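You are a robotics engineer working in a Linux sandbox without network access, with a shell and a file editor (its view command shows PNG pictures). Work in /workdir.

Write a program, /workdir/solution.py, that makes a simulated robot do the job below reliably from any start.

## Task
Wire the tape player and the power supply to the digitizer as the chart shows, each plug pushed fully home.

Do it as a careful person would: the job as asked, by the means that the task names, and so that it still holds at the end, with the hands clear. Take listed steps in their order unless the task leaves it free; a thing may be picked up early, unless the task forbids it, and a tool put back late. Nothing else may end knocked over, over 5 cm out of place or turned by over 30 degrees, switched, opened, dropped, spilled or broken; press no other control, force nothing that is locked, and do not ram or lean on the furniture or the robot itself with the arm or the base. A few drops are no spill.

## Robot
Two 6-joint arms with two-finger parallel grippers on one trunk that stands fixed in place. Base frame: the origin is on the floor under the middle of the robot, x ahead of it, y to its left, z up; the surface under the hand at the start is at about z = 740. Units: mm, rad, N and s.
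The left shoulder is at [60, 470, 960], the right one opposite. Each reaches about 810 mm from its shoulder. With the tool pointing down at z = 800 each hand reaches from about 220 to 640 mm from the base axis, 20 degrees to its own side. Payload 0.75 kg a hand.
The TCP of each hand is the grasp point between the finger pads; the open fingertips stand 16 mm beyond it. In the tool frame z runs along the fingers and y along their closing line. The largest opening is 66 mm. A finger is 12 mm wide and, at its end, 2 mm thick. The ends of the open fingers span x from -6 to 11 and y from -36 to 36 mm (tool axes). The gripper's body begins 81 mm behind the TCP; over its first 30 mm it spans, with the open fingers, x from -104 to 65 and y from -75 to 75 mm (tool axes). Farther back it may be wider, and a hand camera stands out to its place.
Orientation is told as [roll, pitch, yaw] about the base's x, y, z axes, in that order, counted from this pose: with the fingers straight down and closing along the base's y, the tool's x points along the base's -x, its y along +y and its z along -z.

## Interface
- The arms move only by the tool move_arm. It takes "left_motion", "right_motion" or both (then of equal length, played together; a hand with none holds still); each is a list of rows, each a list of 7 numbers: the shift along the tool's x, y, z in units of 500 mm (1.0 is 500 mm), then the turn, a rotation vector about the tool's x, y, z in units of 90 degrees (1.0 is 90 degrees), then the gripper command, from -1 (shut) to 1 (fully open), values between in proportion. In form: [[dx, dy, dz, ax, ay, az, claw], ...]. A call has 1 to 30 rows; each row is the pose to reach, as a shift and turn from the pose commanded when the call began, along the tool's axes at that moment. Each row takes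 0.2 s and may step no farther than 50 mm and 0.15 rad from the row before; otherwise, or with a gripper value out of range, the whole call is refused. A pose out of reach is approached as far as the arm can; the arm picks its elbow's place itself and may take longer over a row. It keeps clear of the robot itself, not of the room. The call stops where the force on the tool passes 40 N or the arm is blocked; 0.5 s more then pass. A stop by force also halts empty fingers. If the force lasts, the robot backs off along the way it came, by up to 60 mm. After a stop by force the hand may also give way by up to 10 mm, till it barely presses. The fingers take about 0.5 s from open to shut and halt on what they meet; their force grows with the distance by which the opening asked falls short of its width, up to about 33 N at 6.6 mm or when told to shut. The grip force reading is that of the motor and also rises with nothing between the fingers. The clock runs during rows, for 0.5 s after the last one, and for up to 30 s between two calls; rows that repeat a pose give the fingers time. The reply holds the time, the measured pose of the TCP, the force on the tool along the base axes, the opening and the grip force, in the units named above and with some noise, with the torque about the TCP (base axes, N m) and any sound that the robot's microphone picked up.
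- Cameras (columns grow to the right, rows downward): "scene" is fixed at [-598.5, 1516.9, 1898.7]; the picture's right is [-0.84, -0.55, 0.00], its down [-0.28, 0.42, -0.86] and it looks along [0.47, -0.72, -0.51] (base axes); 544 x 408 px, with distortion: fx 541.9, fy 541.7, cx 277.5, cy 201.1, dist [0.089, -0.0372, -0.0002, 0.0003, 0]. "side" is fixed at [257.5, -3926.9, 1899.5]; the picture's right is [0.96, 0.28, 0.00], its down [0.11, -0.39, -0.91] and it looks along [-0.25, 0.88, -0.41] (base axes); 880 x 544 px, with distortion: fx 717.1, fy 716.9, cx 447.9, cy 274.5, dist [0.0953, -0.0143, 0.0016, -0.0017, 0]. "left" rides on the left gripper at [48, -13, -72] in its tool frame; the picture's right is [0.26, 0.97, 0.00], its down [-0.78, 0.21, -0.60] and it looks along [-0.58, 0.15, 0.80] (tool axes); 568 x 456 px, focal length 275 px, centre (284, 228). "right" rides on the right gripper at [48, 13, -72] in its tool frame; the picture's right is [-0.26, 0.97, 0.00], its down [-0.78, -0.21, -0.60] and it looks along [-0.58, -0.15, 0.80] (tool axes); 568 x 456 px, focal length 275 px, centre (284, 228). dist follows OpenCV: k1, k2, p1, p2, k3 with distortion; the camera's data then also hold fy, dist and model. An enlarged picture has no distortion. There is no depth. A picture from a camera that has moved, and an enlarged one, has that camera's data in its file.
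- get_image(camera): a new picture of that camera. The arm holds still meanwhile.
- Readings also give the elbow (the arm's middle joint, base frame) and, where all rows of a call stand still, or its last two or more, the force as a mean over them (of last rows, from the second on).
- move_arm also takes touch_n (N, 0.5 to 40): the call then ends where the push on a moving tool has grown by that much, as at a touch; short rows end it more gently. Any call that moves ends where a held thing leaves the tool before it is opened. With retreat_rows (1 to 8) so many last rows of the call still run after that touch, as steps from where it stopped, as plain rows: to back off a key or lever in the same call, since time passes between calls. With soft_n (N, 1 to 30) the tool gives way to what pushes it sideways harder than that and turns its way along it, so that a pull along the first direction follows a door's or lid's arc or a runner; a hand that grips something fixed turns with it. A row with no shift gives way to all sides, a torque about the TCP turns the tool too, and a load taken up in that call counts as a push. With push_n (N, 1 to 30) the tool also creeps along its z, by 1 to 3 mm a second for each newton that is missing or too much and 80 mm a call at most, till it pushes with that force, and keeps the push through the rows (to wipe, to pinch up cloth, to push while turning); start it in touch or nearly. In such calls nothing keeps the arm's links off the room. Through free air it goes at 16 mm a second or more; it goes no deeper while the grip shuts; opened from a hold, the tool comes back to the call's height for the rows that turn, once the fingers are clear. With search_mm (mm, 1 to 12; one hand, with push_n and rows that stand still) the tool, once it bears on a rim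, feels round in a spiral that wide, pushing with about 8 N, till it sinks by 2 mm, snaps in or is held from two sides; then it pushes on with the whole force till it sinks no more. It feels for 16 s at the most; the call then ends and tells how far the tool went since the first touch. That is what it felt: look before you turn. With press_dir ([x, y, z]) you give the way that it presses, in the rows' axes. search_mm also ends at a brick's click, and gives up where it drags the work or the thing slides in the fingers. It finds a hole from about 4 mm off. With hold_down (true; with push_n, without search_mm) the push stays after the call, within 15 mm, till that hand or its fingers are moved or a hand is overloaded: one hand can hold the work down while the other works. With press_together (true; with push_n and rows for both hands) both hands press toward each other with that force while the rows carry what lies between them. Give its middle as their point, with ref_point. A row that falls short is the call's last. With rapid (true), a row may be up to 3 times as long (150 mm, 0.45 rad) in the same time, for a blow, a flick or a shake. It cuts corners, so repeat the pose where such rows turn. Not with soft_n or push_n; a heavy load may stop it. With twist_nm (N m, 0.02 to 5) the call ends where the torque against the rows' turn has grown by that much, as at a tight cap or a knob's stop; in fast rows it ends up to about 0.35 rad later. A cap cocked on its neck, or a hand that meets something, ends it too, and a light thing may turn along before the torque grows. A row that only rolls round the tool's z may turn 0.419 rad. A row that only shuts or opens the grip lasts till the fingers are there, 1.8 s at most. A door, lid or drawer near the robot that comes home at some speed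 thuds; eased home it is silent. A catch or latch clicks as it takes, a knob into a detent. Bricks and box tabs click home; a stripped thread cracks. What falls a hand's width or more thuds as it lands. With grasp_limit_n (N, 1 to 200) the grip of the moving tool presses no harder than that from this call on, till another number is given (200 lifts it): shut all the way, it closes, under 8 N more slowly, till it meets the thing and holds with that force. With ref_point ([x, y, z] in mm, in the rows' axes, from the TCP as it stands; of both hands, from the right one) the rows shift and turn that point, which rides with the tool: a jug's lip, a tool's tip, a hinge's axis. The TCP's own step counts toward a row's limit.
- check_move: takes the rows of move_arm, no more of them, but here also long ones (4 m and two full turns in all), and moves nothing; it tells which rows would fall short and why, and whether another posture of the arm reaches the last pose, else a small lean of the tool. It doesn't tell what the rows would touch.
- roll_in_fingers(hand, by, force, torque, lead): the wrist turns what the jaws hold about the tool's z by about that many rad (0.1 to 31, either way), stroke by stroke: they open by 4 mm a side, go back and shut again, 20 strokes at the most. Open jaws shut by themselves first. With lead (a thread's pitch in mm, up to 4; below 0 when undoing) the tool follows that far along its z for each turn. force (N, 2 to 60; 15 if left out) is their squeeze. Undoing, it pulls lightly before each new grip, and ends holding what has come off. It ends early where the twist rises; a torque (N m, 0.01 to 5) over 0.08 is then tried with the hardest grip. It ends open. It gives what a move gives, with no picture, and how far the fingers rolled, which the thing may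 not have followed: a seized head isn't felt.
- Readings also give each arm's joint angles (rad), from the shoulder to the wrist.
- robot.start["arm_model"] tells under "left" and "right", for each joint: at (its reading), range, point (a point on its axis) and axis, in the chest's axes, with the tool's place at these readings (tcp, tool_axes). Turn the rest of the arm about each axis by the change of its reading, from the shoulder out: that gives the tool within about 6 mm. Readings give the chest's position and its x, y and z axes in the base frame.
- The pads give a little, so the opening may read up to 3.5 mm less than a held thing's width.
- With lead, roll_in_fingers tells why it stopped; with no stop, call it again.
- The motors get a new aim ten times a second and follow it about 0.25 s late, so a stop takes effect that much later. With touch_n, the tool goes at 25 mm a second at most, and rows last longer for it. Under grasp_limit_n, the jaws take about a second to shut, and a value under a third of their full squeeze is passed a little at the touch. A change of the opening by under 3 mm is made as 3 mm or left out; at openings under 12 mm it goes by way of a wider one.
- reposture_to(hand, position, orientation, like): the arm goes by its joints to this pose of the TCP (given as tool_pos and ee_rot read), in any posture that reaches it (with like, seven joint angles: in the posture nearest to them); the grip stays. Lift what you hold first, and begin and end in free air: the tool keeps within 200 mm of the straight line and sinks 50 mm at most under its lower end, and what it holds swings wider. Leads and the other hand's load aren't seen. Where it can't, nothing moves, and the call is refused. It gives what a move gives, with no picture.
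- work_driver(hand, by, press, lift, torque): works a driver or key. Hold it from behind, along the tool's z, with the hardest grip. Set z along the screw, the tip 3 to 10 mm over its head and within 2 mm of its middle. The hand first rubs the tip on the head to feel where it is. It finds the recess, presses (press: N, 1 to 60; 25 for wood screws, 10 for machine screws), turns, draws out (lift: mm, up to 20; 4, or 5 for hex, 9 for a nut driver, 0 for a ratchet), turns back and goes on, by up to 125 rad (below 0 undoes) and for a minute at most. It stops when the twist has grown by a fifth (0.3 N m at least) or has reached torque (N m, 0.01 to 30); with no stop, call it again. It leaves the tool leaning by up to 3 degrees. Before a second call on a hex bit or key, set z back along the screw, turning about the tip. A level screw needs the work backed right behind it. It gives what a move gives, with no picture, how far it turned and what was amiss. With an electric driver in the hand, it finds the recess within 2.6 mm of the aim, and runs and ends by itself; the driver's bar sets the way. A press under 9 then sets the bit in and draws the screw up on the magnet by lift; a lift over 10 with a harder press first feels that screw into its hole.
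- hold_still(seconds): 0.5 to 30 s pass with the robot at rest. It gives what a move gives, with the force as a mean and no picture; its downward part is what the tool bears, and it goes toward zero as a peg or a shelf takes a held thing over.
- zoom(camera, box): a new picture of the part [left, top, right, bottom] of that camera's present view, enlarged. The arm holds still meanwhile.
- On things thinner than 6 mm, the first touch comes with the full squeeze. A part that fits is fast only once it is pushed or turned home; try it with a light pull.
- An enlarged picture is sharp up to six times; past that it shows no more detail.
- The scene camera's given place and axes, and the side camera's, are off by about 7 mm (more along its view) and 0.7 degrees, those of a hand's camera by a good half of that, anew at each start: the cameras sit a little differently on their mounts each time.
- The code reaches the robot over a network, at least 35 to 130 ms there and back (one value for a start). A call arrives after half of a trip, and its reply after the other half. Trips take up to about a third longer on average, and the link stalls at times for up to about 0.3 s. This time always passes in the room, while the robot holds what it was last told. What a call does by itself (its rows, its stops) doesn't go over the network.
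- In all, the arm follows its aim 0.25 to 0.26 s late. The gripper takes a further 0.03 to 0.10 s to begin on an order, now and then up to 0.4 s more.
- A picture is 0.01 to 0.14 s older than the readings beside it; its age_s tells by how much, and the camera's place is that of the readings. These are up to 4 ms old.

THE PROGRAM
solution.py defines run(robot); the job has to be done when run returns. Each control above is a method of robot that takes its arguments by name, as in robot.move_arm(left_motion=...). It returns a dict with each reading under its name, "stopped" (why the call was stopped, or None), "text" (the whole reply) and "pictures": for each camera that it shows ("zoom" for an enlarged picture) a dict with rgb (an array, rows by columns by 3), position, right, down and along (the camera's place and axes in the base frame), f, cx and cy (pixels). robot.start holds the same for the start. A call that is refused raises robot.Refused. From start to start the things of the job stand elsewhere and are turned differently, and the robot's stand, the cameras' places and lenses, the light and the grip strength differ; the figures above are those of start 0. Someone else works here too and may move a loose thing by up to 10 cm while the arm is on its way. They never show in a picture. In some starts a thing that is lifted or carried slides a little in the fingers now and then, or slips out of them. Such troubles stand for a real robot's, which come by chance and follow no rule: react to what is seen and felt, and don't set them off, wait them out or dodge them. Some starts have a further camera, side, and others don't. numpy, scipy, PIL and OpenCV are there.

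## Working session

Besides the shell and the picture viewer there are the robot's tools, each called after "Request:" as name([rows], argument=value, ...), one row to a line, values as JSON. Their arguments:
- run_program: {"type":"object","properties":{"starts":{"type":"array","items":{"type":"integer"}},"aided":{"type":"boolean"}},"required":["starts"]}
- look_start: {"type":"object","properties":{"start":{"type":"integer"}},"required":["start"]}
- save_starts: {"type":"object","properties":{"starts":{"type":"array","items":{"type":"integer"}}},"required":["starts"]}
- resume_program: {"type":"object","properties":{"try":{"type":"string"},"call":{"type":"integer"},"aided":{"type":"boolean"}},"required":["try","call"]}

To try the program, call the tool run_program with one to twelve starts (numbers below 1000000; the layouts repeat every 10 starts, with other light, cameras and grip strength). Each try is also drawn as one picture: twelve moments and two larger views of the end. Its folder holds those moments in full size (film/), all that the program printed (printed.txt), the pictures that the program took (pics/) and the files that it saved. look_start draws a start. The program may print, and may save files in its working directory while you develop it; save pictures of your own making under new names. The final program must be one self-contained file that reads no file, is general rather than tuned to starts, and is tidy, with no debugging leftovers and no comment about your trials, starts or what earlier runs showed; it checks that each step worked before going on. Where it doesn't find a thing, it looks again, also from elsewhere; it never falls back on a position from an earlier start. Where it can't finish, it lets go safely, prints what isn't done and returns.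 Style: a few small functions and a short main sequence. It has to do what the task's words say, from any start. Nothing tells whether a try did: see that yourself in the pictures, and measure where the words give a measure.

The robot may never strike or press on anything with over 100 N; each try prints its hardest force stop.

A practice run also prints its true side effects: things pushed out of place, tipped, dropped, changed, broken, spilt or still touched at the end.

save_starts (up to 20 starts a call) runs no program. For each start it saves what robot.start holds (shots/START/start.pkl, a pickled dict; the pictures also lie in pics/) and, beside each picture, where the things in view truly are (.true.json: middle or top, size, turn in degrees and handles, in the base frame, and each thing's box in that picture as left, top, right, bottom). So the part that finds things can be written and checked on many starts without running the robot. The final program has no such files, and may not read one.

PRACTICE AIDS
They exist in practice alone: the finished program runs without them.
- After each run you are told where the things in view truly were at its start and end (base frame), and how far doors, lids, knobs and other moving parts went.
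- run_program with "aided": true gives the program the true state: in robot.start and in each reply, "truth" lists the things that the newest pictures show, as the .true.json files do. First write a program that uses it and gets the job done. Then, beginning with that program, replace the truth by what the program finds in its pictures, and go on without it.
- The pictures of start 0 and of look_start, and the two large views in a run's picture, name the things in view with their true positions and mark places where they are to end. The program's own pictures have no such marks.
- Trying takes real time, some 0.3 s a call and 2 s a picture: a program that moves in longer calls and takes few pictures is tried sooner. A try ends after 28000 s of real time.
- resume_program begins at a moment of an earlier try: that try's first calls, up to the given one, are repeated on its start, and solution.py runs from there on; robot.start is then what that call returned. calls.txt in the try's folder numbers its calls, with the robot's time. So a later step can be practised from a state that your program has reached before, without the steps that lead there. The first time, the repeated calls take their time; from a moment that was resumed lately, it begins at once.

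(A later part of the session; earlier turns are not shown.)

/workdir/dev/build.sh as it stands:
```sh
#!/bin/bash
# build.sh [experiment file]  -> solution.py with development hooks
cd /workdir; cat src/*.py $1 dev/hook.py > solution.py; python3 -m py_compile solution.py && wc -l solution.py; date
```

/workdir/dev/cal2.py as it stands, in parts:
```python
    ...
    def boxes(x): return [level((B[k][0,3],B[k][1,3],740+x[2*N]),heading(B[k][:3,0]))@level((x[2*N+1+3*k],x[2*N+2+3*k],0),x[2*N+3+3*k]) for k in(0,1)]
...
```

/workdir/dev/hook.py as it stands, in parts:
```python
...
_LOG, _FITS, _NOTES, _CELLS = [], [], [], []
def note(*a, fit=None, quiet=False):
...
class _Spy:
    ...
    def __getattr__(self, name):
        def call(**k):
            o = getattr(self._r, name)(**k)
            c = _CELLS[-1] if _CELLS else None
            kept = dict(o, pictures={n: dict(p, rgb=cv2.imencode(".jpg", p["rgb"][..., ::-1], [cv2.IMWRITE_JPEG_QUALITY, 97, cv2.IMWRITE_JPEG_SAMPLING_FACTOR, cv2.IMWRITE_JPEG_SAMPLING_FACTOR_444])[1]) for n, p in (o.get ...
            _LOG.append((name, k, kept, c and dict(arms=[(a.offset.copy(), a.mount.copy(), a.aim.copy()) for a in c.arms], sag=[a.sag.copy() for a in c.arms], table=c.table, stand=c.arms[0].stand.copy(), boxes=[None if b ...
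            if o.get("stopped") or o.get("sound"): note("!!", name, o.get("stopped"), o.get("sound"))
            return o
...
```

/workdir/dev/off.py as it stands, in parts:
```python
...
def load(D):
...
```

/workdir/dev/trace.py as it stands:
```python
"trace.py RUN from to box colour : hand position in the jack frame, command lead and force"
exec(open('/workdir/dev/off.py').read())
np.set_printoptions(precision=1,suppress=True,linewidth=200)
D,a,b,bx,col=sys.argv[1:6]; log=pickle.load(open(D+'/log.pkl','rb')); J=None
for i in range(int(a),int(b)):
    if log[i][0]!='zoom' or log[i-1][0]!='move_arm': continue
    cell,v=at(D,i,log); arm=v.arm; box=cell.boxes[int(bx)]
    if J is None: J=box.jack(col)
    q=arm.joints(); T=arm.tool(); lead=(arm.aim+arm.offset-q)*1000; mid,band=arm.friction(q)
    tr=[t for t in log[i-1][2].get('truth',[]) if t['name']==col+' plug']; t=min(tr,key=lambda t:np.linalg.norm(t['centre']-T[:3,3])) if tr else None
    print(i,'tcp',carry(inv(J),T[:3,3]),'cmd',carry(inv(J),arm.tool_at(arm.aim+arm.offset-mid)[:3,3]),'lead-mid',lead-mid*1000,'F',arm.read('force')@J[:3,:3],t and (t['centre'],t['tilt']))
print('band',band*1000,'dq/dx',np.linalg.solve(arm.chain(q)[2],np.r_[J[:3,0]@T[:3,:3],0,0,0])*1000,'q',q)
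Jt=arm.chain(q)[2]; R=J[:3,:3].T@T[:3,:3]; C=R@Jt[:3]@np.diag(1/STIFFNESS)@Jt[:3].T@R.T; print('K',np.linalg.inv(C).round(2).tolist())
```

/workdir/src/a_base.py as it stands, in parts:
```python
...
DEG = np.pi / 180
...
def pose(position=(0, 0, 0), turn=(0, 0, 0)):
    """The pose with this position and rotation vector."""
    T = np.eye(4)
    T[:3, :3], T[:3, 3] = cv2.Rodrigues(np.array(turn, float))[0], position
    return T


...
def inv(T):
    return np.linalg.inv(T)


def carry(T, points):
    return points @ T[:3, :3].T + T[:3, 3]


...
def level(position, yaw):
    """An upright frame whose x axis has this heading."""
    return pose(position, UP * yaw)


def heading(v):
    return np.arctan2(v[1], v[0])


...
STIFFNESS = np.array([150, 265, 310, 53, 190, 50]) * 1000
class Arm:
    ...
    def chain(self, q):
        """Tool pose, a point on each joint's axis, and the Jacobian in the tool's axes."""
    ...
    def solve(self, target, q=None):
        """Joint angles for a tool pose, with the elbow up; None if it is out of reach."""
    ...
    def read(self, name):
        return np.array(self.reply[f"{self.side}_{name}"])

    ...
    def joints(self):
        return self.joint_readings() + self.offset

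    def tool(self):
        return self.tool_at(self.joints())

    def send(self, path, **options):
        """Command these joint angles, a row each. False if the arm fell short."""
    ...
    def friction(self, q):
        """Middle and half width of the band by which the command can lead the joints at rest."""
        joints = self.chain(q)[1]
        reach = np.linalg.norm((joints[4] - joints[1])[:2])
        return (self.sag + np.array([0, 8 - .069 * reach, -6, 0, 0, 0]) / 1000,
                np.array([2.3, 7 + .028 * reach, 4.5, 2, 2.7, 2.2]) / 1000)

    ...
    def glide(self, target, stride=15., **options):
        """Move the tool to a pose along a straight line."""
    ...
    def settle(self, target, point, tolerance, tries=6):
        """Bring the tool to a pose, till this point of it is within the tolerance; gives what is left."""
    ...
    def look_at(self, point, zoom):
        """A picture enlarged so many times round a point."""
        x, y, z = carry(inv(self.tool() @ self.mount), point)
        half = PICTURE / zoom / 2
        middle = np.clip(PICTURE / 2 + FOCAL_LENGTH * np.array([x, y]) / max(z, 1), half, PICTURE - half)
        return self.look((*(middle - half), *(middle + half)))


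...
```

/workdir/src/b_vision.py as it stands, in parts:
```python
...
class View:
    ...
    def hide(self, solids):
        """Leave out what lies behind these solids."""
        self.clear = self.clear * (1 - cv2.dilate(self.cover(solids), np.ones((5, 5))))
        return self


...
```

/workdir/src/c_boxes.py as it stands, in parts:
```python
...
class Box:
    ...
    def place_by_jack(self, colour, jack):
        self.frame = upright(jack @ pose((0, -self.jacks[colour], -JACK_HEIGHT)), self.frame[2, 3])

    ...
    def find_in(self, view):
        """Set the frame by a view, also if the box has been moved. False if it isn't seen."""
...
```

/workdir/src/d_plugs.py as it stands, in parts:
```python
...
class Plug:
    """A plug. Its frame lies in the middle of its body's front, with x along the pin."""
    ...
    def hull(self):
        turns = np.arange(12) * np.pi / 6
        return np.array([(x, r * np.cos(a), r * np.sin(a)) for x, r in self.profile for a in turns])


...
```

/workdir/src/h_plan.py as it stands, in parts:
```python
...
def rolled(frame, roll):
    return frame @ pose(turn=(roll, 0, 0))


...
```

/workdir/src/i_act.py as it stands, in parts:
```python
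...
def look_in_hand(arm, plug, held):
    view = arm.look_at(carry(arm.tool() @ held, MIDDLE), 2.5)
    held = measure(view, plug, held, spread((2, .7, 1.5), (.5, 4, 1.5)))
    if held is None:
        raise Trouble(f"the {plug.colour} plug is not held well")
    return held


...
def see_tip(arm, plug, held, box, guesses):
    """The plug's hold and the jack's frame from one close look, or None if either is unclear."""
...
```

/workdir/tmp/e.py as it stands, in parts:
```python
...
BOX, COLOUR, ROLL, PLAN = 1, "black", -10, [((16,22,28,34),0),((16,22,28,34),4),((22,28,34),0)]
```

View /workdir/start0/pics/000_scene.png

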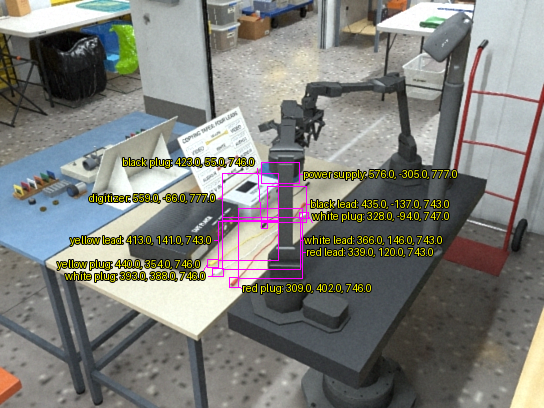

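```bash
cd /workdir && grep -E "TRIAL|OUT|Error|!!" runs/015_start1/notes.txt runs/016_start1/notes.txt | cut -c1-420; head -5 tmp/exp_build.py; grep -n "BOX\b.*=" -r tmp/*.py | head; python3 dev/nn.py runs/014_start1 0 400 | cut -c1-700
```

```text
runs/015_start1/notes.txt:[14] TRIAL F1:2.6(-0.1,0.3|3|-9) F1:3.1(0.1,0.2|3|-10) F2:3.9(-0.2,0.3|3|-12) F7:5.1(-0.2,0.4|3|-10) F9:5.8(-0.2,0.4|3|-16) F11:6.2(-0.1,0.3|3|-15) F13:7.0(-0.2,0.2|3|-19) F15:11.8(-2.9,-0.1|2|-16) END [ 6.8 -0.1 -0.2] slid 4.9
runs/015_start1/notes.txt:[16] OUT F4:5.6 F8:-2.4
runs/015_start1/notes.txt:[34] TRIAL F1:1.0(0.4,-0.0|0|-9) F1:1.6(0.4,-0.1|0|-10) F2:2.7(0.6,-0.2|0|-13) F2:2.7(0.7,-0.1|0|-11) F4:3.3(0.5,-0.0|0|-10) F6:3.7(0.1,-0.2|0|-11) F8:4.1(0.1,-0.2|0|-13) F10:5.8(-0.7,0.0|0|-12) F12:10.6(-3.9,-0.2|0|-11) END [ 5.4 -0.1 -0.1] slid 5.84
runs/015_start1/notes.txt:[35] OUT F4:2.3
runs/015_start1/notes.txt:[55] TRIAL F1:1.3(-0.5,0.5|1|-8) F1:2.1(-0.4,0.4|1|-9) F2:3.1(-0.6,0.5|1|-12) F4:3.3(-0.6,0.4|1|-13) F6:3.6(-0.6,0.4|1|-12) F8:3.7(-0.6,0.4|1|-12) F10:4.6(-0.3,0.4|1|-11) F12:5.8(-0.7,0.3|1|-13) F14:8.4(-1.7,0.3|1|-14) F16:12.4(-2.8,0.2|1|-16) END [ 5.9 -0. -0.2] slid 7.09
runs/015_start1/notes.txt:[56] OUT F4:3.1
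runs/015_start1/notes.txt:[75] TRIAL F1:1.5(-0.2,-0.1|1|-9) F1:2.5(-0.2,-0.1|1|-11) F1:2.9(-0.2,-0.1|1|-10) F2:2.8(0.0,-0.1|1|-12) F4:3.2(0.0,-0.0|1|-12) F6:3.6(0.0,-0.1|1|-12) F8:4.3(0.0,-0.1|1|-11) F10:5.8(-1.0,-0.1|1|-11) F12:10.1(-3.5,0.1|1|-13) END [ 4.9 -0.1 -0.1] slid 5.44
runs/015_start1/notes.txt:[76] OUT F4:2.8
runs/015_start1/notes.txt:[92] TRIAL F1:1.3(-0.4,-0.2|1|-10) F1:1.9(-0.2,0.0|1|-10) F2:2.8(-0.2,-0.1|1|-12) F4:3.2(-0.2,-0.1|1|-13) F6:4.3(0.1,-0.1|1|-9) F8:4.7(-0.2,-0.2|1|-11) F10:6.2(-1.1,-0.1|1|-8) F12:9.0(-2.5,0.2|1|-13) END [ 5.2 -0.1 -0.1] slid 3.89
runs/015_start1/notes.txt:[93] OUT F4:2.7
runs/015_start1/notes.txt:[111] TRIAL F1:1.2(0.1,-0.2|0|-10) F1:2.2(-0.1,-0.3|0|-12) F1:3.0(0.1,-0.3|0|-13) F2:3.2(0.2,-0.2|0|-11) F4:3.6(0.0,-0.1|0|-11) F7:4.6(-0.2,-0.2|0|-9) F9:4.9(-0.2,-0.3|0|-16) F11:7.6(-2.2,-0.1|0|-14) F13:11.9(-4.3,0.1|0|-14) END [ 5. -0.1 -0. ] slid 7.09
runs/015_start1/notes.txt:[113] OUT F4:3.8 F8:-1.7
runs/016_start1/notes.txt:TypeError: cannot unpack non-iterable NoneType object

def lead(arm, target, way_along, force):
    q = arm.solve(target, arm.joints())
    T, _, J = arm.chain(q)
    rates = np.linalg.solve(J, np.r_[way_along @ T[:3, :3], 0, 0, 0])
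tmp/e.py:66:BOX, COLOUR, ROLL, PLAN = 1, "black", -10, [((16,22,28,34),0),((16,22,28,34),4),((22,28,34),0)]
tmp/exp_build.py:66:BOX, COLOUR, ROLL, PLAN = 1, "black", -10, [((16,22,28,34),0),((16,22,28,34),4),((22,28,34),0)]
[58] calibration 46 2 6 738 find(160,0.93,0.6,d=-24,41)
[73] JOB black [433 67 744] right 24 digitizer |[81] held 11.8 65 0.77 [ 0.7 -0.1 0.2 0. -1.3 1. ]| |[83] held 11.8 64 0.77 [-0.2 0. 0. -0. 0.7 -0.1]| find roll-10 -13.2 -2.1 3.2 p0: 4.7 p7: 6.5 p10: 7.3 p12: 7.4 p14: 7.0<10> p16: 6.9<12> gap[dig b]5.3 |[118] held 11.6 56 0.69 [ 0.7 -0.1 0.9 -0. -4.3 0.5]| 4.4 p0: |[121] held 11.6 51 0.59 [ 0.2 -0.3 0.4 0. -0.9 -0.9]| 4.8 p7: 6.4(-0,-2) p10: 5.1<5> p12: 4.1<8> p14: 3.8<9>
[135] JOB white [ 435 -149 744] right 24 digitizer |[143] held 11.7 73 0.87 [-0.7 -0.2 1.3 0. -0.8 0.1]| |[145] held 11.7 79 0.89 [ 0.3 -0.1 -0.1 0. -0.5 -0.2]| find(156,0.88,0.0,d=-8,0) roll0 -14.7 -2.5 3.7 p0: 8.2 p7: 9.9 p10: 10.7 p12: 13.9 gap[dig w]0.4
[173] JOB black [ 309 -314 744] right 24 power supply |[184] held 11.7 56 0.68 [ 0.4 -0.2 0.4 -0. -1.6 0.3]| |[186] held 11.7 60 0.68 [ 0. -0.2 -0. -0. 0.3 -0.6]| find roll-10 -13.3 -2.5 2.9 p0: 4.3 p7: 6.5 p10: |[201] held 11.7 50 0.6 [-0.2 0. 0.1 -0. 0.3 -0.1]| 6.7 p12: |[203] held 11.7 49 0.58 [ 0.2 -0.1 -0.2 0. -0.1 -0.1]| 10.5 gap[pow b]-0.1
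[208] JOB white [367 290 744] left 24 tape player |[218] held 11.7 77 0.93 [-0.2 -0.1 0.8 0. -1.4 -0.5]| |[220] held 11.7 74 0.9 [-0.2 0.2 0.1 0. 0. 0.6]| find roll0 -13.0 -2.3 4.1 p0: 8.7 p7: 9.8 p10: 13.0 gap[tap w]0.4
[240] JOB red [382 193 744] left 24 tape player |[248] held 11.7 77 0.95 [ 0.2 -0.1 -0.3 -0. -1.6 -0.5]| |[250] held 11.7 72 0.89 [-0.3 0.1 0.2 0. 0. 0.3]| find roll10 -13.6 -3.9 -3.2 3.7 p0: 7.9 p7: 9.1 p10: 13.4 gap[tap r]0.2
[284] JOB red [ 275 -289 744] right 24 digitizer |[295] held 11.7 73 0.84 [-0.4 -0.3 0.8 0. -1. 0.1]| |[297] held 11.7 81 0.88 [ 0.1 -0.2 -0.1 0. -0.3 -0.5]| find roll-10 -13.5 -3.6 3.2 p0: 8.3 p7: 10.3 p10: 14.3 gap[dig r]-0.3
[320] PULL yellow [ 359 -174 744] True left [ 382 -101 744] 40 [-84 406 0 ] |[324] TROUBLE the yellow cable does not lie as it did|
[327] PULL yellow [458 218 744] True right [405 -38 744] 10 [-147 -444 0 ] |[339] pinch 3.0| |[341] !! move_arm stopped in row 22 (right hand): the force on the tool passed| |[342] pulled 2.9| |[346] !! move_arm stopped in row 9 (right hand): the force on the tool passed | |[346] TROUBLE the right arm did not get through: stopped in row 9 (right hand): the|
[357] JOB yellow [450 109 744] left 24 tape player |[368] descended 1.79 [-0.5 -1.2 1.1]| |[371] held 11.7 80 0.98 [ 0.8 -0. -1.4 0. -1.4 -0.3]| |[373] held 11.7 81 0.98 [-0.1 0.2 0.1 -0. -0.2 0.6]| find(110,0.92,0.6,d=-3,-10) roll0 -11.5 -3.3 3.3 p0: 4.2(0,-2) p7: 5.1(1,-6) p10: |[390] held 11.6 54 0.59 [-0.8 0.1 0.1 -0. -0.4 0.2]| 5.6(2,-9) p12: 5.7(2,-10) p14: 6.5(2,-9) p16: |[396] held 11.7 58 0.57 [ 1.2 0.3 1. 0. -0.2 0.5]| 10.3(3,-8)<2> p19: |[398] held 11.8 56 0.55 [-1.5 0.1 0. -0. 0.3 -0.2]| 9.9(3,-8)<2> p22:
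cpu 69 s, 182 pictures
```

```bash
cd /workdir && python3 dev/nn.py runs/014_start0 | cut -c1-900; cat runs/014_start0/printed.txt | tail -5; cat shots/0/pics/*scene.true.json | head -c 2500
```

```text
[58] calibration 48 2 7 740 find(149,0.92,0.63,d=14,23)
[93] JOB red [ 368 -158 ] right 24 digitizer |[103] held 11.5 64 0.85 [-1. 0.6 -0.1 0. -0.3 0.7]| |[105] held 11.5 63 0.83 [ 0.8 -0.3 -0.5 -0. -0.9 -0.5]| find roll0 -11.8 -3.8(1,1) -3.4 4.3 p0: 8.7 p7: 9.8 p10: 9.6 p12: 14.0 gap[dig r]-0.2
[140] JOB yellow [382 -67 ] left 24 digitizer |[142] TROUBLE the yellow plug does not lie as it did|
[142] JOB white [325 -93 ] right 24 digitizer |[155] held 11.5 61 0.81 [ 0.1 0.6 -0.2 0. -0.5 0.3]| |[157] held 11.5 56 0.75 [-0.1 -0.2 0.1 0. -0.5 -0.6]| find roll0 -10.0 -4.4 3.3 p0: 8.1 p7: 9.3 p10: 13.5 gap[dig w]0.6
[188] JOB black [ 447 -326 ] right 24 power supply |[198] held 11.5 61 0.86 [-0.6 0.6 0.1 0. -2. 0.7]| |[200] held 11.5 60 0.81 [ 0.6 -0.2 -0.3 0. -0.9 -0. ]| find roll-10 -13.2 -3.9 4.0 p0: 4.3 p7: 6.8 p10: 9.1 gap[pow b]0.1
[226] JOB black [421 50 ] right 24 digitizer |[237] held 11.2 63 0.86 [-1.8 0.5 -1. -0. -0.9 0.2]| |[239] held 11.2 62 0.85 [-0.4 0.1 0.3 0. -0.6 0.1]| find roll0 -11.5 -3.3 3.6 p0: 4.0 p7: 6.8 p10: 10.5 gap[dig b]-0.1
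[259] JOB white [385 359 ] left 24 tape player |[263] TROUBLE the white plug does not lie as it did|
[289] JOB white [364 249 ] left 24 tape player |[301] held 11.5 69 0.85 [ 0.7 0.3 -0.3 -0. -1. 0.3]| |[303] held 11.5 73 0.91 [-0.5 0. 0.3 0. 0.1 0.3]| find roll0 -11.9 -2.8 4.1 p0: 8.4 p7: 10.0 p10: 13.7 gap[tap w]0.4
[325] JOB red [310 358 ] left 24 tape player |[333] held 11.5 75 0.89 [ 1.2 0.2 0.3 -0. -0.9 -0.1]| |[335] held 11.5 72 0.83 [-0.3 0.2 0.2 0. -0.5 0.5]| find roll10 -11.8 -3.4 3.2 p0: 7.3 p7: 11.9 p10: 13.8 gap[tap r]0.2
[356] JOB yellow [437 351 ] left 24 tape player |[368] held 11.5 77 0.96 [ 0.8 -0. -0.3 -0. -1.2 -0.8]| |[370] held 11.5 79 0.98 [-0.4 0.1 0.4 -0. -0.3 0.6]| find roll0 -10.6 -3.0 3.3 p0: 7.9 p7: 8.7 p10: 13.4 gap[tap y]0.6
[402] PULL yellow [372 -62 ] True right [395 -7 ] 10 [-117 96 0 ] |[411] pinch 2.4| |[414] pulled 2.1|
[502] PULL yellow [221 69 ] True left [272 80 ] 10 [160 -31 0 ] |[510] pinch 2.1| |[513] pulled 2.1|
[520] JOB yellow [354 38 ] left 24 digitizer |[533] held 11.5 71 0.85 [ 0.7 0.2 -0.3 -0. 2.6 -0.2]| |[536] held 11.5 73 0.86 [-0.1 -0.2 0. -0. -0.2 -0.6]| find |[539] held 11.5 72 0.83 [ 0.1 0. -0.1 0. -0.1 -0.1]| find roll0 -13.8 -3.1 3.0 p0: 6.9 p7: 8.4 p10: 8.8 p12: 9.0 p14: 10.4<13> p16: 10.3<12> gap[dig y]4.8 |[575] held 11.2 63 0.89 [-0.6 0.1 -0.7 0. 0.6 -0. ]| 8.9 p0: 8.7 p7: 9.1<3> p10: 9.7<5> p12: 9.4<8> p14: 9.3<8> gap[tap r]0.2 gap[tap w]0.5 gap[tap y]0.5 gap[dig y]4.9 |[604] descended 1.98 [1.2 0.4 1.3]| |[606] held 11.2 66 0.84 [-1.1 0.2 -1.6 -0. -0.1 0.2]| 8.5 p0: 9.1 p7: 9.5<2> p10: 8.8<5> p12: 9.5<6> p14: 9.3<7> gap[tap r]0.3 gap[tap w]0.6 gap[tap y]0.5 gap[dig y]5.2 |[634] held 11.5 66 0.79 [-0.5 -0.1 -0.1 0. -1.1 -0.8]| 8.5 p0: 8.7 p7: 10.1 p10: 10.5<2> p12: 13.8 gap[tap r]0.2 gap[tap w]0.7 gap[tap y]0.5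 gap[dig y]0.1 gap[dig w]0.7 gap[dig r]-0.2 gap[dig b]0.0 gap[pow b
cpu 83 s, 255 pictures
done []
{"time_s": 0.0, "things": [{"name": "yellow lead", "centre": [413.0, 141.0, 743.0], "corners": [[437.0, 330.0, 746.0], [437.0, 330.0, 746.0], [387.0, -47.0, 746.0], [387.0, -47.0, 746.0]], "top_z": 746.0, "box": [218, 221, 278, 260]}, {"name": "yellow plug", "centre": [440.0, 354.0, 746.0], "size": [13.0, 13.0, 52.0], "yaw": -7.0, "tilt": 90, "foot_top_z": [739.0, 754.0], "box": [207, 259, 218, 267]}, {"name": "yellow plug", "centre": [384.0, -71.0, 746.0], "size": [13.0, 13.0, 52.0], "yaw": 172.0, "tilt": 90, "foot_top_z": [739.0, 754.0]}, {"name": "white lead", "centre": [366.0, 146.0, 743.0], "corners": [[390.0, 364.0, 746.0], [390.0, 364.0, 746.0], [334.0, -71.0, 747.0], [334.0, -71.0, 747.0]], "top_z": 747.0, "box": [222, 217, 300, 269]}, {"name": "white plug", "centre": [393.0, 388.0, 746.0], "size": [13.0, 13.0, 52.0], "yaw": -7.0, "tilt": 90, "foot_top_z": [739.0, 754.0], "box": [212, 268, 223, 276]}, {"name": "white plug", "centre": [328.0, -94.0, 747.0], "size": [13.0, 13.0, 52.0], "yaw": 173.0, "tilt": 89, "foot_top_z": [739.0, 754.0], "box": [299, 212, 308, 218]}, {"name": "red lead", "centre": [339.0, 120.0, 743.0], "corners": [[367.0, -139.0, 746.0], [312.0, 378.0, 746.0], [312.0, 378.0, 746.0], [367.0, -139.0, 746.0]], "top_z": 746.0, "box": [238, 208, 302, 278]}, {"name": "red plug", "centre": [309.0, 402.0, 746.0], "size": [13.0, 13.0, 52.0], "yaw": 11.0, "tilt": 90, "foot_top_z": [740.0, 753.0], "box": [229, 277, 238, 287]}, {"name": "red plug", "centre": [369.0, -163.0, 746.0], "size": [13.0, 13.0, 52.0], "yaw": 12.0, "tilt": 90, "foot_top_z": [740.0, 753.0]}, {"name": "black lead", "centre": [435.0, -137.0, 743.0], "corners": [[446.0, -306.0, 746.0], [424.0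, 33.0, 746.0], [424.0, 33.0, 746.0], [446.0, -306.0, 746.0]], "top_z": 746.0, "box": [267, 186, 306, 222]}, {"name": "black plug", "centre": [423.0, 55.0, 746.0], "size": [13.0, 13.0, 48.0], "yaw": -179.0, "tilt": 90, "foot_top_z": [740.0, 753.0], "box": [261, 222, 267, 228]}, {"name": "black plug", "centre": [447.0, -328.0, 746.0], "size": [13.0, 13.0, 48.0], "yaw": 174.0, "tilt": 90, "foot_top_z": [740.0, 753.0]}, {"name": "digitizer", "centre": [559.0, -66.0, 777.0], "size": [240.0, 140.0, 75.0], "yaw": -88.0, "tilt": 0, "foot_top_z": [740.0, 815.0], "box": [222, 173, 278, 220]}, {"name": "power supply", "centre": [576.0, -305.0, 777.0], "size": [110.0, 140.0, 75.0], "yaw": -106.0, "tilt": 0, "foot_top_z": [740.0, 815.0], "box": [261, 162, 299, 183]}]}
```

```bash
cd /workdir && python3 dev/trace.py runs/014_start1 88 112 1 black | cut -c1-260
cat > tmp/e3.py <<'EOF'

def lead(arm, target, way_along, force):
    q = arm.solve(target, arm.joints())
    T, _, J = arm.chain(q)
    rates = np.linalg.solve(J, np.r_[way_along @ T[:3, :3], 0, 0, 0])
    middle, band = arm.friction(q)
    return q + middle + np.clip(rates / .0005, -1, 1) * band + (force @ T[:3, :3]) @ J[:3] / STIFFNESS


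def shove(arm, target, way_along, force, rows=3):
    goal = lead(arm, target, way_along, force)
    return arm.send(list(np.linspace(arm.aim + arm.offset, goal, rows + 1)[1:]) + [goal] * 2)


def true_tilt(arm, plug):
    tr = [t for t in arm.reply.get("truth", []) if t["name"] == plug.colour + " plug"]
    return 90 - min(tr, key=lambda t: np.linalg.norm(t["centre"] - arm.tool()[:3, 3]))["tilt"] if tr else None


def trial(arm, plug, held, box, roll, down, inward):
    jack, tip, grip = box.jack(plug.colour), np.array([plug.pin, 0, 0]), np.array([-17., 0, 0])
    def tool_for(depth):
        return rolled(jack @ pose((depth - plug.pin, 0, 0)), roll) @ inv(held)
    def look(depth):
        carried = [level(carry(arm.tool() @ held, tip * (1 - x / plug.pin)), heading(jack[:3, 0])) for x in (depth, plug.pin)]
        return see_tip(arm, plug, held, box, [jack] + carried * int(depth > 2))
    for _ in range(6):
        held, jack = look(-5) or (held, jack)
        box.place_by_jack(plug.colour, jack)
        depth, *offset = carry(inv(jack) @ arm.tool() @ held, tip)
        if -5.5 < depth < -1.3 and np.linalg.norm(offset) < 1.1: break
        arm.settle(tool_for(-3.3), carry(held, tip), .7, 5)
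    line, first = "", jack
    for goal, force in ((3, 1), (plug.pin - 5, 3)):
        shove(arm, tool_for(goal), jack[:3, 0], jack[:3, 0] * force)
    depth = carry(inv(jack) @ arm.tool() @ held, tip)[0]
    side = np.array([0, -np.sign(box.jacks[plug.colour]) * inward, -down])
    for force in (6, 8.5, 11, 13, 15, 17, 19):
        shove(arm, tool_for(depth + 1), jack[:3, 0], jack[:3, :3] @ (side * min(1, force / 10) + (force, 0, 0)))
        seen = look(depth)
        if not seen: line += " unseen"; break
        held, jack = seen
        depth = carry(inv(jack) @ arm.tool() @ held, tip)[0]
        _, y, z = carry(inv(jack) @ arm.tool() @ held, grip)
        slid = (inv(first) @ jack)[:2, 3]
        line += f"\n   F{force}: {depth:.1f} grip({y:.1f},{z:.1f}) tilt {true_tilt(arm, plug)} slid({slid[0]:.1f},{slid[1]:.1f}) {(arm.read('force') @ jack[:3, :3]).round()}"
        box.place_by_jack(plug.colour, jack)
        if depth > plug.pin - 1.3 or slid[0] > 2.5: break
    note("TRIAL down", down, "in", inward); _NOTES[-1] += line; line = ""
    for force in (4, 8, 11, 14, 17, 20):
        shove(arm, tool_for(depth - .7), -jack[:3, 0], -force * jack[:3, 0])
        was = carry(inv(jack) @ arm.tool() @ held, tip)[0]
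        line += f" F{force}:{was:.1f}"
        if was < plug.pin - 6: break
        depth = was
    note("OUT", line)
    arm.glide(tool_for(was - 3), stride=4); arm.glide(tool_for(-18), stride=4)
    return look_in_hand(arm, plug, held)


def experiment(cell, arm, held):
    box, plug, roll = cell.boxes[BOX], Plug(COLOUR, None), ROLL * DEG
    held = look_in_hand(arm, plug, held)
    for down, inward in PLAN:
        held = trial(arm, plug, held, box, roll, down, inward)
        box.find_in(arm.look_at(box.jack(plug.colour)[:3, 3], 1.2).hide([carry(arm.tool() @ held, plug.hull())]))
EOF
(cat tmp/e3.py; echo 'BOX, COLOUR, ROLL, PLAN = 1, "black", -10, [(0,0),(0,4),(4,4),(8,4),(4,0),(0,8)]') > tmp/e.py; python3 dev/resume.py 014_start1 87 tmp/e.py
```

```text
93 tcp [-32.6   2.9  12.9] cmd [-29.6   3.6  23.1] lead-mid [ -3.3 -20.7  -1.5   1.5   5.7  -3.2] F [ 4.7  5.9 -4. ] ([460.0, -191.0, 786.0], 89)
95 tcp [-26.9   2.9  13.6] cmd [-22.9  -0.9   7. ] lead-mid [ -9.2  21.5 -13.3  -4.8   6.1  -4.2] F [-9.6 -8.7  2.5] ([465.0, -191.0, 786.0], 87)
97 tcp [-25.6   3.5  13.6] cmd [-20.3   0.1   6.2] lead-mid [-11.7  21.7 -10.4  -8.1  -6.9  -3.4] F [-14.   -9.6   5.5] ([466.0, -191.0, 786.0], 87)
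99 tcp [-23.5   3.3  13.9] cmd [-12.   -3.4   9.9] lead-mid [-22.   17.8 -13.2 -21.5  -8.3   0.9] F [-16.9  -8.4   3.5] ([468.0, -191.0, 786.0], 86)
101 tcp [-21.5   2.7  13.8] cmd [-8.1 -5.6 11.9] lead-mid [-24.6  14.8 -13.7 -28.4  -5.5   1.6] F [-19.7  -7.8   2.8] ([470.0, -192.0, 786.0], 86)
103 tcp [-19.9   1.9  13.9] cmd [-4.5 -7.4 12.9] lead-mid [-28.3  14.  -15.3 -30.9  -6.3   2.8] F [-20.1  -6.7   3.4] ([471.0, -193.0, 787.0], 86)
105 tcp [-10.   -4.4  13.8] cmd [-0.5 -9.3 14.2] lead-mid [-12.8  11.  -15.8 -26.1   5.9  13.8] F [-11.7  -3.7  -2.1] ([481.0, -200.0, 786.0], 86)
107 tcp [  2.9 -12.   14.1] cmd [ 11.3 -15.7  15.5] lead-mid [-11.7   5.3 -10.1 -21.7  -2.4  13.1] F [-8.8 -4.4 -4.7] ([493.0, -209.0, 787.0], 86)
band [ 2.3 20.2  4.5  2.   2.7  2.2] dq/dx [-1.5  1.9 -3.8  0.7  1.  -2.5] q [ 0.7  0.7  1.5 -0.5  0.9  1.1]
K [[1.96, 1.0, -1.21], [1.0, 1.18, -0.81], [-1.21, -0.81, 1.62]]
1652 solution.py
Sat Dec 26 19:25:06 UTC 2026
```

Request:
resume_program(try="014_start1", call=87, aided=true)

```text
start 1: the program ran to its end; ended at 278 s after 126 calls; force stops 0; side effects: vt black lead a is still touched; picture: runs/017_start1/film.png
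truly, at the start (base frame, mm): yellow lead middle [436.0, 22.0, 743.0]; yellow plug middle [456.0, 222.0, 746.0], turned 14.0 degrees; yellow plug middle [362.0, -175.0, 746.0], turned 163.0 degrees; white lead middle [403.0, 86.0, 743.0]; white plug middle [366.0, 324.0, 746.0], turned -174.0 degrees; white plug middle [436.0, -151.0, 746.0], turned -3.0 degrees; red lead middle [322.0, -81.0, 743.0]; red plug middle [381.0, 197.0, 747.0], turned -152.0 degrees; red plug middle [264.0, -359.0, 746.0], turned -8.0 degrees; black lead middle [352.0, -91.0, 743.0]; black plug middle [434.0, 68.0, 747.0], turned -57.0 degrees; black plug middle [331.0, -278.0, 746.0], turned 174.0 degrees; power supply middle [514.0, -343.0, 777.0], turned -118.0 degrees; digitizer middle [563.0, -119.0, 777.0], turned -94.0 degrees; tape player middle [614.0, 219.0, 785.0], turned -91.0 degrees
truly, at the end (base frame, mm): yellow lead middle [436.0, 22.0, 743.0]; yellow plug middle [458.0, 223.0, 747.0], turned -171.0 degrees; yellow plug middle [362.0, -175.0, 747.0], turned 141.0 degrees; white lead middle [403.0, 86.0, 744.0]; white plug middle [365.0, 324.0, 747.0], turned -176.0 degrees; white plug middle [436.0, -151.0, 747.0], turned -3.0 degrees; red lead middle [322.0, -81.0, 743.0]; red plug middle [381.0, 197.0, 747.0], turned 179.0 degrees; red plug middle [264.0, -359.0, 747.0], turned -7.0 degrees; black lead middle [322.0, -200.0, 756.0]; black plug middle [467.0, -205.0, 785.0], turned -90.0 degrees; digitizer middle [575.0, -121.0, 777.0], turned -88.0 degrees; power supply middle [514.0, -343.0, 777.0], turned -118.0 degrees; wiring chart middle [793.0, -204.0, 882.0], turned -89.0 degrees; tape player middle [614.0, 219.0, 785.0], turned -91.0 degrees
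```

```bash
cd /workdir; grep -E "TRIAL|OUT|Error|!!|^   F" runs/017_start1/notes.txt | cut -c1-200
```

```text
[13] TRIAL down 0 in 0
   F6: 4.4 grip(-0.1,0.3) tilt 3 slid(0.0,-0.2) [-13.  -8.   5.]
   F8.5: 5.6 grip(0.0,0.2) tilt 3 slid(0.2,-0.1) [-12.  -1.   4.]
   F11: 6.5 grip(0.3,-0.2) tilt 2 slid(3.2,-2.0) [-10.   1.   3.]
[15] OUT F4:4.8 F8:-3.3
[32] TRIAL down 0 in 4
   F6: 3.6 grip(0.0,0.5) tilt 2 slid(0.8,-0.5) [-13.  -9.   3.]
   F8.5: 4.9 grip(0.3,0.5) tilt 2 slid(1.0,-0.7) [-11.  -3.   2.]
   F11: 6.1 grip(1.0,-0.1) tilt 1 slid(7.5,-3.8) [-5. -1.  1.]
[34] OUT F4:4.0 F8:-3.5
[53] TRIAL down 4 in 4
   F6: 2.6 grip(0.2,-0.3) tilt -1 slid(0.3,-0.0) [-10.  -5.   4.]
   F8.5: 3.3 grip(0.1,0.1) tilt -1 slid(0.4,0.0) [-14.  -8.   5.]
   F11: 4.3 grip(0.0,0.0) tilt -1 slid(0.2,0.0) [-17.  -8.   5.]
   F13: 4.9 grip(0.1,-0.0) tilt -1 slid(0.9,-0.2) [-19.  -8.   4.]
   F15: 5.5 grip(0.3,-0.2) tilt -1 slid(3.4,-1.2) [-16.  -6.   7.]
[55] OUT F4:4.0 F8:-3.3
[79] TRIAL down 8 in 4
   F6: 3.4 grip(-0.1,-0.3) tilt 0 slid(0.5,0.1) [-13.  -6.   7.]
   F8.5: 3.7 grip(0.5,0.4) tilt 1 slid(0.2,-0.1) [-17. -10.   9.]
   F11: 3.4 grip(0.2,-0.3) tilt 0 slid(0.5,0.1) [-17.  -7.  10.]
   F13: 4.8 grip(0.2,-0.0) tilt 0 slid(0.5,0.1) [-17.  -8.   8.]
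   F15: 6.1 grip(0.1,-0.4) tilt 0 slid(0.7,-0.1) [-21.  -8.   9.]
   F17: 9.2 grip(-0.1,-0.6) tilt 0 slid(1.8,-0.4) [-14.  -4.   4.]
[83] OUT F4:8.9 F8:8.0 F11:6.0 F14:-5.4
[102] TRIAL down 4 in 0
   F6: 3.6 grip(-0.1,-0.4) tilt 0 slid(0.1,-0.0) [-12.  -3.   5.]
   F8.5: 4.5 grip(-0.0,-0.2) tilt 1 slid(-0.1,0.2) [-14.  -6.   4.]
   F11: 5.4 grip(-0.1,-0.3) tilt 1 slid(0.2,0.0) [-19.  -6.   4.]
   F13: 5.8 grip(0.1,-0.2) tilt 1 slid(2.6,-1.3) [-17.  -5.   4.]
[104] OUT F4:4.7 F8:-1.6
[120] TRIAL down 0 in 8
   F6: 4.1 grip(0.2,0.4) tilt 2 slid(0.5,-0.1) [-13. -10.   2.]
   F8.5: 5.0 grip(0.6,0.2) tilt 1 slid(2.9,0.2) [-6. -3.  0.]
[122] OUT F4:4.1 F8:-0.4
```

```bash
cd /workdir && sed -i 's/for force in (6, 8.5, 11, 13, 15, 17, 19):/for force in (8, 12, 15, 17, 19, 21, 23):/' tmp/e3.py && (cat tmp/e3.py; echo 'BOX, COLOUR, ROLL, PLAN = 1, "black", -10, [(8,0),(12,0),(8,3),(12,3),(16,0),(10,2),(10,2)]') > tmp/e.py; python3 dev/resume.py 014_start1 87 tmp/e.py
```

```text
1652 solution.py
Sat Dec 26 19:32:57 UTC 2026
```

Request:
resume_program(try="014_start1", call=87, aided=true)

```text
start 1: the program ran to its end; ended at 270 s after 117 calls; force stops 0; side effects: vt black lead a is still touched; picture: runs/018_start1/film.png
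truly, at the start (base frame, mm): yellow lead middle [436.0, 22.0, 743.0]; yellow plug middle [456.0, 222.0, 746.0], turned 14.0 degrees; yellow plug middle [362.0, -175.0, 746.0], turned 163.0 degrees; white lead middle [403.0, 86.0, 743.0]; white plug middle [366.0, 324.0, 746.0], turned -174.0 degrees; white plug middle [436.0, -151.0, 746.0], turned -3.0 degrees; red lead middle [322.0, -81.0, 743.0]; red plug middle [381.0, 197.0, 747.0], turned -152.0 degrees; red plug middle [264.0, -359.0, 746.0], turned -8.0 degrees; black lead middle [352.0, -91.0, 743.0]; black plug middle [434.0, 68.0, 747.0], turned -57.0 degrees; black plug middle [331.0, -278.0, 746.0], turned 174.0 degrees; power supply middle [514.0, -343.0, 777.0], turned -118.0 degrees; digitizer middle [563.0, -119.0, 777.0], turned -94.0 degrees; tape player middle [614.0, 219.0, 785.0], turned -91.0 degrees
truly, at the end (base frame, mm): yellow lead middle [436.0, 22.0, 743.0]; yellow plug middle [458.0, 223.0, 747.0], turned -170.0 degrees; yellow plug middle [362.0, -175.0, 747.0], turned 4.0 degrees; white lead middle [403.0, 86.0, 744.0]; white plug middle [365.0, 324.0, 747.0], turned -176.0 degrees; white plug middle [436.0, -151.0, 747.0], turned -3.0 degrees; red lead middle [322.0, -81.0, 743.0]; red plug middle [381.0, 197.0, 747.0], turned 173.0 degrees; red plug middle [264.0, -359.0, 747.0], turned -8.0 degrees; black lead middle [308.0, -198.0, 756.0]; black plug middle [447.0, -192.0, 785.0], turned -96.0 degrees; digitizer middle [571.0, -124.0, 777.0], turned -89.0 degrees; power supply middle [514.0, -343.0, 777.0], turned -118.0 degrees; wiring chart middle [793.0, -204.0, 882.0], turned -89.0 degrees; tape player middle [614.0, 219.0, 785.0], turned -91.0 degrees
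```

```bash
cd /workdir; grep -E "TRIAL|OUT|Error|!!|^   F" runs/018_start1/notes.txt | cut -c1-200
```

```text
[13] TRIAL down 8 in 0
   F8: 4.1 grip(-0.1,0.2) tilt 3 slid(0.2,-0.3) [-16.  -8.   9.]
   F12: 6.4 grip(0.4,-0.2) tilt 1 slid(0.3,-0.2) [-11.   4.   9.]
   F15: 9.9 grip(0.0,-0.5) tilt 0 slid(0.3,-0.3) [-14.  -1.   6.]
[17] OUT F4:9.9 F8:9.3 F11:7.9 F14:-7.3
[39] TRIAL down 12 in 0
   F8: 3.5 grip(-0.3,-1.0) tilt -1 slid(0.0,0.2) [-9. -0. 10.]
   F12: 3.5 grip(-1.7,-6.0) tilt -10 slid(0.2,-0.0) [-14.  -3.   6.]
   F15: 3.6 grip(-2.3,-6.4) tilt -11 slid(-0.0,-0.0) [-18.  -3.   4.]
   F17: 4.1 grip(-2.5,-7.2) tilt -12 slid(0.2,-0.0) [-19.  -3.   5.]
   F19: 7.9 grip(-5.5,-8.9) tilt -14 slid(0.9,-0.3) [-14.   0.   1.] unseen
[41] OUT F4:4.2 F8:-4.2
[52] TRIAL down 8 in 3 unseen
[54] OUT F4:3.7 F8:-6.2
[68] TRIAL down 12 in 3 unseen
[69] OUT F4:2.6
[81] TRIAL down 16 in 0 unseen
[82] OUT F4:3.2
[95] TRIAL down 10 in 2 unseen
[97] OUT F4:5.4 F8:-4.8
[111] TRIAL down 10 in 2 unseen
[113] OUT F4:3.6 F8:-6.2
```

```bash
cd /workdir && python3 - <<'EOF'
import pickle
log=pickle.load(open('runs/018_start1/log.pkl','rb'))
for i in (10,12,16):
    print(log[i][0],[k for k in log[i][2]]); print(log[i][2]['text'][:900]); print()
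import glob
for d in glob.glob('runs/014*')+glob.glob('runs/017*'):
    log=pickle.load(open(d+'/log.pkl','rb'))
    print(d,[(i,[l for l in e[2].get('text','').split('\n') if 'sound' in l.lower() or 'click' in l.lower() or 'thud' in l.lower()]) for i,e in enumerate(log) if any(w in e[2].get('text','').lower() for w in('sound','click','thud'))][:10])
EOF
```

```text
move_arm ['stopped', 'text', 'clock', 'left_tool_pos', 'left_ee_rot', 'left_force', 'left_mean force', 'left_ft_torque', 'left_grip_width', 'left_finger_force', 'left_joint angles', 'left_elbow', 'right_tool_pos', 'right_ee_rot', 'right_force', 'right_mean force', 'right_ft_torque', 'right_grip_width', 'right_finger_force', 'right_joint angles', 'right_elbow', "right joints allow a turn about the tool's z of", 'chest position', 'chest axes', 'truth', 'pictures']
clock: 147.1
left_tool_pos: [267.7, 469.0, 1077.9]
left_ee_rot: [-0.018, 0.032, -0.018]
left_force: [0.5, -0.2, -1.0]
left_mean force: [1.21, -0.09, -0.29]
left_ft_torque: [0.01, -0.08, 0.01]
left_grip_width: 66.0
left_finger_force: 0.1
left_joint angles: [-0.01, -0.478, 0.0, 1.969, 0.016, 1.682, -0.026]
left_elbow: [-25.0, 468.9, 1253.9]
right_tool_pos: [464.1, -184.4, 798.3]
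right_ee_rot: [-0.215, -0.422, 0.077]
right_force: [-10.9, 4.5, 8.8]
right_mean force: [-11.7, 3.97, 9.58]
right_ft_torque: [-0.19, 0.17, -0.22]
right_grip_width: 11.7
right_finger_force: 26.1
right_joint angles: [0.787, 0.627, 0.0, 1.637, -0.628, 0.801, 1.185]
right_elbow: [218.0, -311.0, 1168.0]
right joints allow a turn about the tool's z of: [1.745, -4.189]
chest position: [-0.4, 0.3, 959.9]
chest axes: [[1.0, 0.0, 0.0004], [0.0, 1.0, -0.0001], [-0.0004, 0.0001, 1.0]]

move_arm ['stopped', 'text', 'clock', 'left_tool_pos', 'left_ee_rot', 'left_force', 'left_mean force', 'left_ft_torque', 'left_grip_width', 'left_finger_force', 'left_joint angles', 'left_elbow', 'right_tool_pos', 'right_ee_rot', 'right_force', 'right_mean force', 'right_ft_torque', 'right_grip_width', 'right_finger_force', 'right_joint angles', 'right_elbow', "right joints allow a turn about the tool's z of", 'chest position', 'chest axes', 'heard', 'truth', 'pictures']
clock: 149.0
left_tool_pos: [267.6, 469.0, 1078.0]
left_ee_rot: [-0.018, 0.03, -0.017]
left_force: [0.4, 0.1, -0.7]
left_mean force: [0.93, -0.27, -0.65]
left_ft_torque: [0.01, -0.07, 0.03]
left_grip_width: 66.0
left_finger_force: 0.1
left_joint angles: [-0.01, -0.478, 0.0, 1.969, 0.016, 1.682, -0.026]
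left_elbow: [-25.0, 468.9, 1253.9]
right_tool_pos: [467.6, -185.1, 798.1]
right_ee_rot: [-0.218, -0.422, 0.092]
right_force: [-14.3, -0.1, 6.4]
right_mean force: [-14.95, -0.54, 6.67]
right_ft_torque: [-0.08, 0.11, -0.17]
right_grip_width: 11.7
right_finger_force: 26.0
right_joint angles: [0.78, 0.63, 0.0, 1.634, -0.632, 0.794, 1.166]
right_elbow: [220.0, -312.0, 1167.9]
right joints allow a turn about the tool's z of: [1.745, -4.189]
chest position: [-0.2, 0.3, 959.9]
chest axes: [[1.0, 0.0, 0.0002], [0.0, 1.0, -0.0001], [-0.0002, 0.0001, 1.0]]
heard: snap

move_arm ['stopped', 'text', 'clock', 'left_tool_pos', 'left_ee_rot', 'left_force', 'left_mean force', 'left_ft_torque', 'left_grip_width', 'left_finger_force', 'left_joint angles', 'left_elbow', 'right_tool_pos', 'right_ee_rot', 'right_force', 'right_mean force', 'right_ft_torque', 'right_grip_width', 'right_finger_force', 'right_joint angles', 'right_elbow', "right joints allow a turn about the tool's z of", 'chest position', 'chest axes', 'truth', 'pictures']
clock: 154.0
left_tool_pos: [267.4, 468.9, 1078.3]
left_ee_rot: [-0.018, 0.03, -0.017]
left_force: [0.2, 0.3, -0.2]
left_mean force: [0.88, -0.04, -0.57]
left_ft_torque: [-0.05, -0.05, 0.03]
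left_grip_width: 66.0
left_finger_force: 0.1
left_joint angles: [-0.01, -0.478, 0.0, 1.969, 0.016, 1.682, -0.026]
left_elbow: [-25.0, 468.9, 1253.9]
right_tool_pos: [465.6, -184.5, 798.6]
right_ee_rot: [-0.206, -0.421, 0.08]
right_force: [15.2, 3.0, -4.4]
right_mean force: [15.28, 3.31, -3.8]
right_ft_torque: [0.17, -0.14, 0.06]
right_grip_width: 11.7
right_finger_force: 26.1
right_joint angles: [0.78, 0.625, 0.0, 1.639, -0.621, 0.791, 1.168]
right_elbow: [219.1, -313.1, 1169.0]
right joints allow a turn about the tool's z of: [1.92, -4.189]
chest position: [0.1, 0.2, 959.9]
chest axes: [[1.0, 0.0, -0.0002], [0.0, 1.0, 0.0001], [0.0002, -0.0001, 1.0]]

runs/014_start3 []
runs/014_start1 []
runs/014_start9 []
runs/014_start0 []
runs/014_start7 []
runs/017_start1 []
```

```bash
cd /workdir && sed -i 's/if o.get("stopped") or o.get("sound"): note("!!", name, o.get("stopped"), o.get("sound"))/if o.get("stopped"): note("!!", name, o.get("stopped"))\n            if o.get("heard"): note("heard", o.get("heard"))/' dev/hook.py && python3 - <<'EOF'
import pickle,glob
for d in sorted(glob.glob('runs/014*')+glob.glob('runs/01[5678]*')):
    log=pickle.load(open(d+'/log.pkl','rb'))
    print(d,[(i,e[0][:4],e[2]['heard']) for i,e in enumerate(log) if 'heard' in e[2]])
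EOF
grep -E "tip|gap" runs/014_start0/notes.txt | awk '/tip/{p=$0} /gap/{if(p)print substr(p,1,40), "->", substr($0,1,70); p=""}'
```

```text
runs/014_start0 [(129, 'move', 'snap'), (174, 'move', 'snap'), (217, 'move', 'snap'), (253, 'move', 'snap'), (319, 'move', 'snap'), (348, 'move', 'snap'), (385, 'move', 'snap'), (642, 'move', 'snap')]
runs/014_start1 [(162, 'move', 'snap'), (202, 'move', 'snap'), (234, 'move', 'snap'), (273, 'move', 'snap'), (311, 'move', 'snap')]
runs/014_start3 [(275, 'move', 'snap'), (352, 'move', 'snap'), (391, 'move', 'snap'), (740, 'move', 'snap')]
runs/014_start7 [(122, 'move', 'snap'), (392, 'move', 'snap'), (433, 'move', 'snap'), (624, 'move', 'snap'), (674, 'move', 'snap'), (1062, 'move', 'snap')]
runs/014_start9 [(115, 'move', 'snap'), (162, 'move', 'snap'), (201, 'move', 'snap'), (242, 'move', 'snap'), (348, 'move', 'snap'), (468, 'move', 'snap'), (901, 'move', 'pop')]
runs/015_start1 []
runs/016_start1 []
runs/017_start1 [(78, 'move', 'snap'), (83, 'move', 'pop')]
runs/018_start1 [(12, 'move', 'snap'), (17, 'move', 'pop')]
[130] tip [14. -0.1 -0.2] 69 1.0 [ 0.4 0 -> [135] gap digitizer red 135 0.81 83 0.97 [ 0.2 0.3 -0.4 0. -0.9 -0.9]
[175] tip [13.5 -0.1 0.4] 56 0.97 [-0.1  -> [180] gap digitizer white 122 0.83 83 0.97 [-0.6 0.2 0.4 -0. 1.9 -0.8]
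[216] tip [ 9.1 -0.1 -0.3] 47 0.98 [-1.  -> [221] gap power supply black 85 0.83 74 0.86 [-0.1 -0.1 -0.3 0. -1.7 -
[254] tip [10.5 -0.5 -0.4] 36 1.0 [ 0.1  -> [259] gap digitizer black 86 0.91 73 0.85 [ 0.1 0.5 -0.1 -0. -1.6 -1.7
[320] tip [13.7 -0. 0.3] 56 1.0 [ 0.3 -0 -> [325] gap tape player white 129 0.96 84 0.98 [-0.4 -0. 0.2 -0. 0.4 0.2
[351] tip [13.8 -0.2 0.5] 29 1.0 [-0.1 - -> [356] gap tape player red 80 0.96 78 0.91 [-0.2 -0.1 0. -0. 0.1 0.6]
[386] tip [13.4 -0.1 0.4] 38 1.0 [-0.1 - -> [391] gap tape player yellow 82 0.93 86 1.0 [-0.6 -0. 0. -0. 0.4 0.4]
[562] tip [10.3 1.1 -1.1] 38 0.93 [12. 6 -> [567] gap digitizer yellow 115 0.94 86 0.98 [-4.8 -0. -0. 0. -0.6 0.9]
[586] tip [9.3 0.5 0.1] 36 0.86 [ 8.1 3. -> [591] gap tape player red 84 0.92 84 0.98 [-0.2 -0.2 -0.2 0. -0.6 0.1]
[617] tip [ 9.3 0.7 -0.7] 37 0.93 [ 6.9  -> [622] gap tape player red 88 0.97 78 0.91 [-0.3 -0.2 -0. 0. -0.2 -0.1]
[643] tip [13.8 0.1 0.3] 30 1.0 [ 0.9 -0 -> [648] gap tape player red 84 0.9 76 0.88 [-0.2 -0.2 -0. 0. -0.5 -0.1]
```

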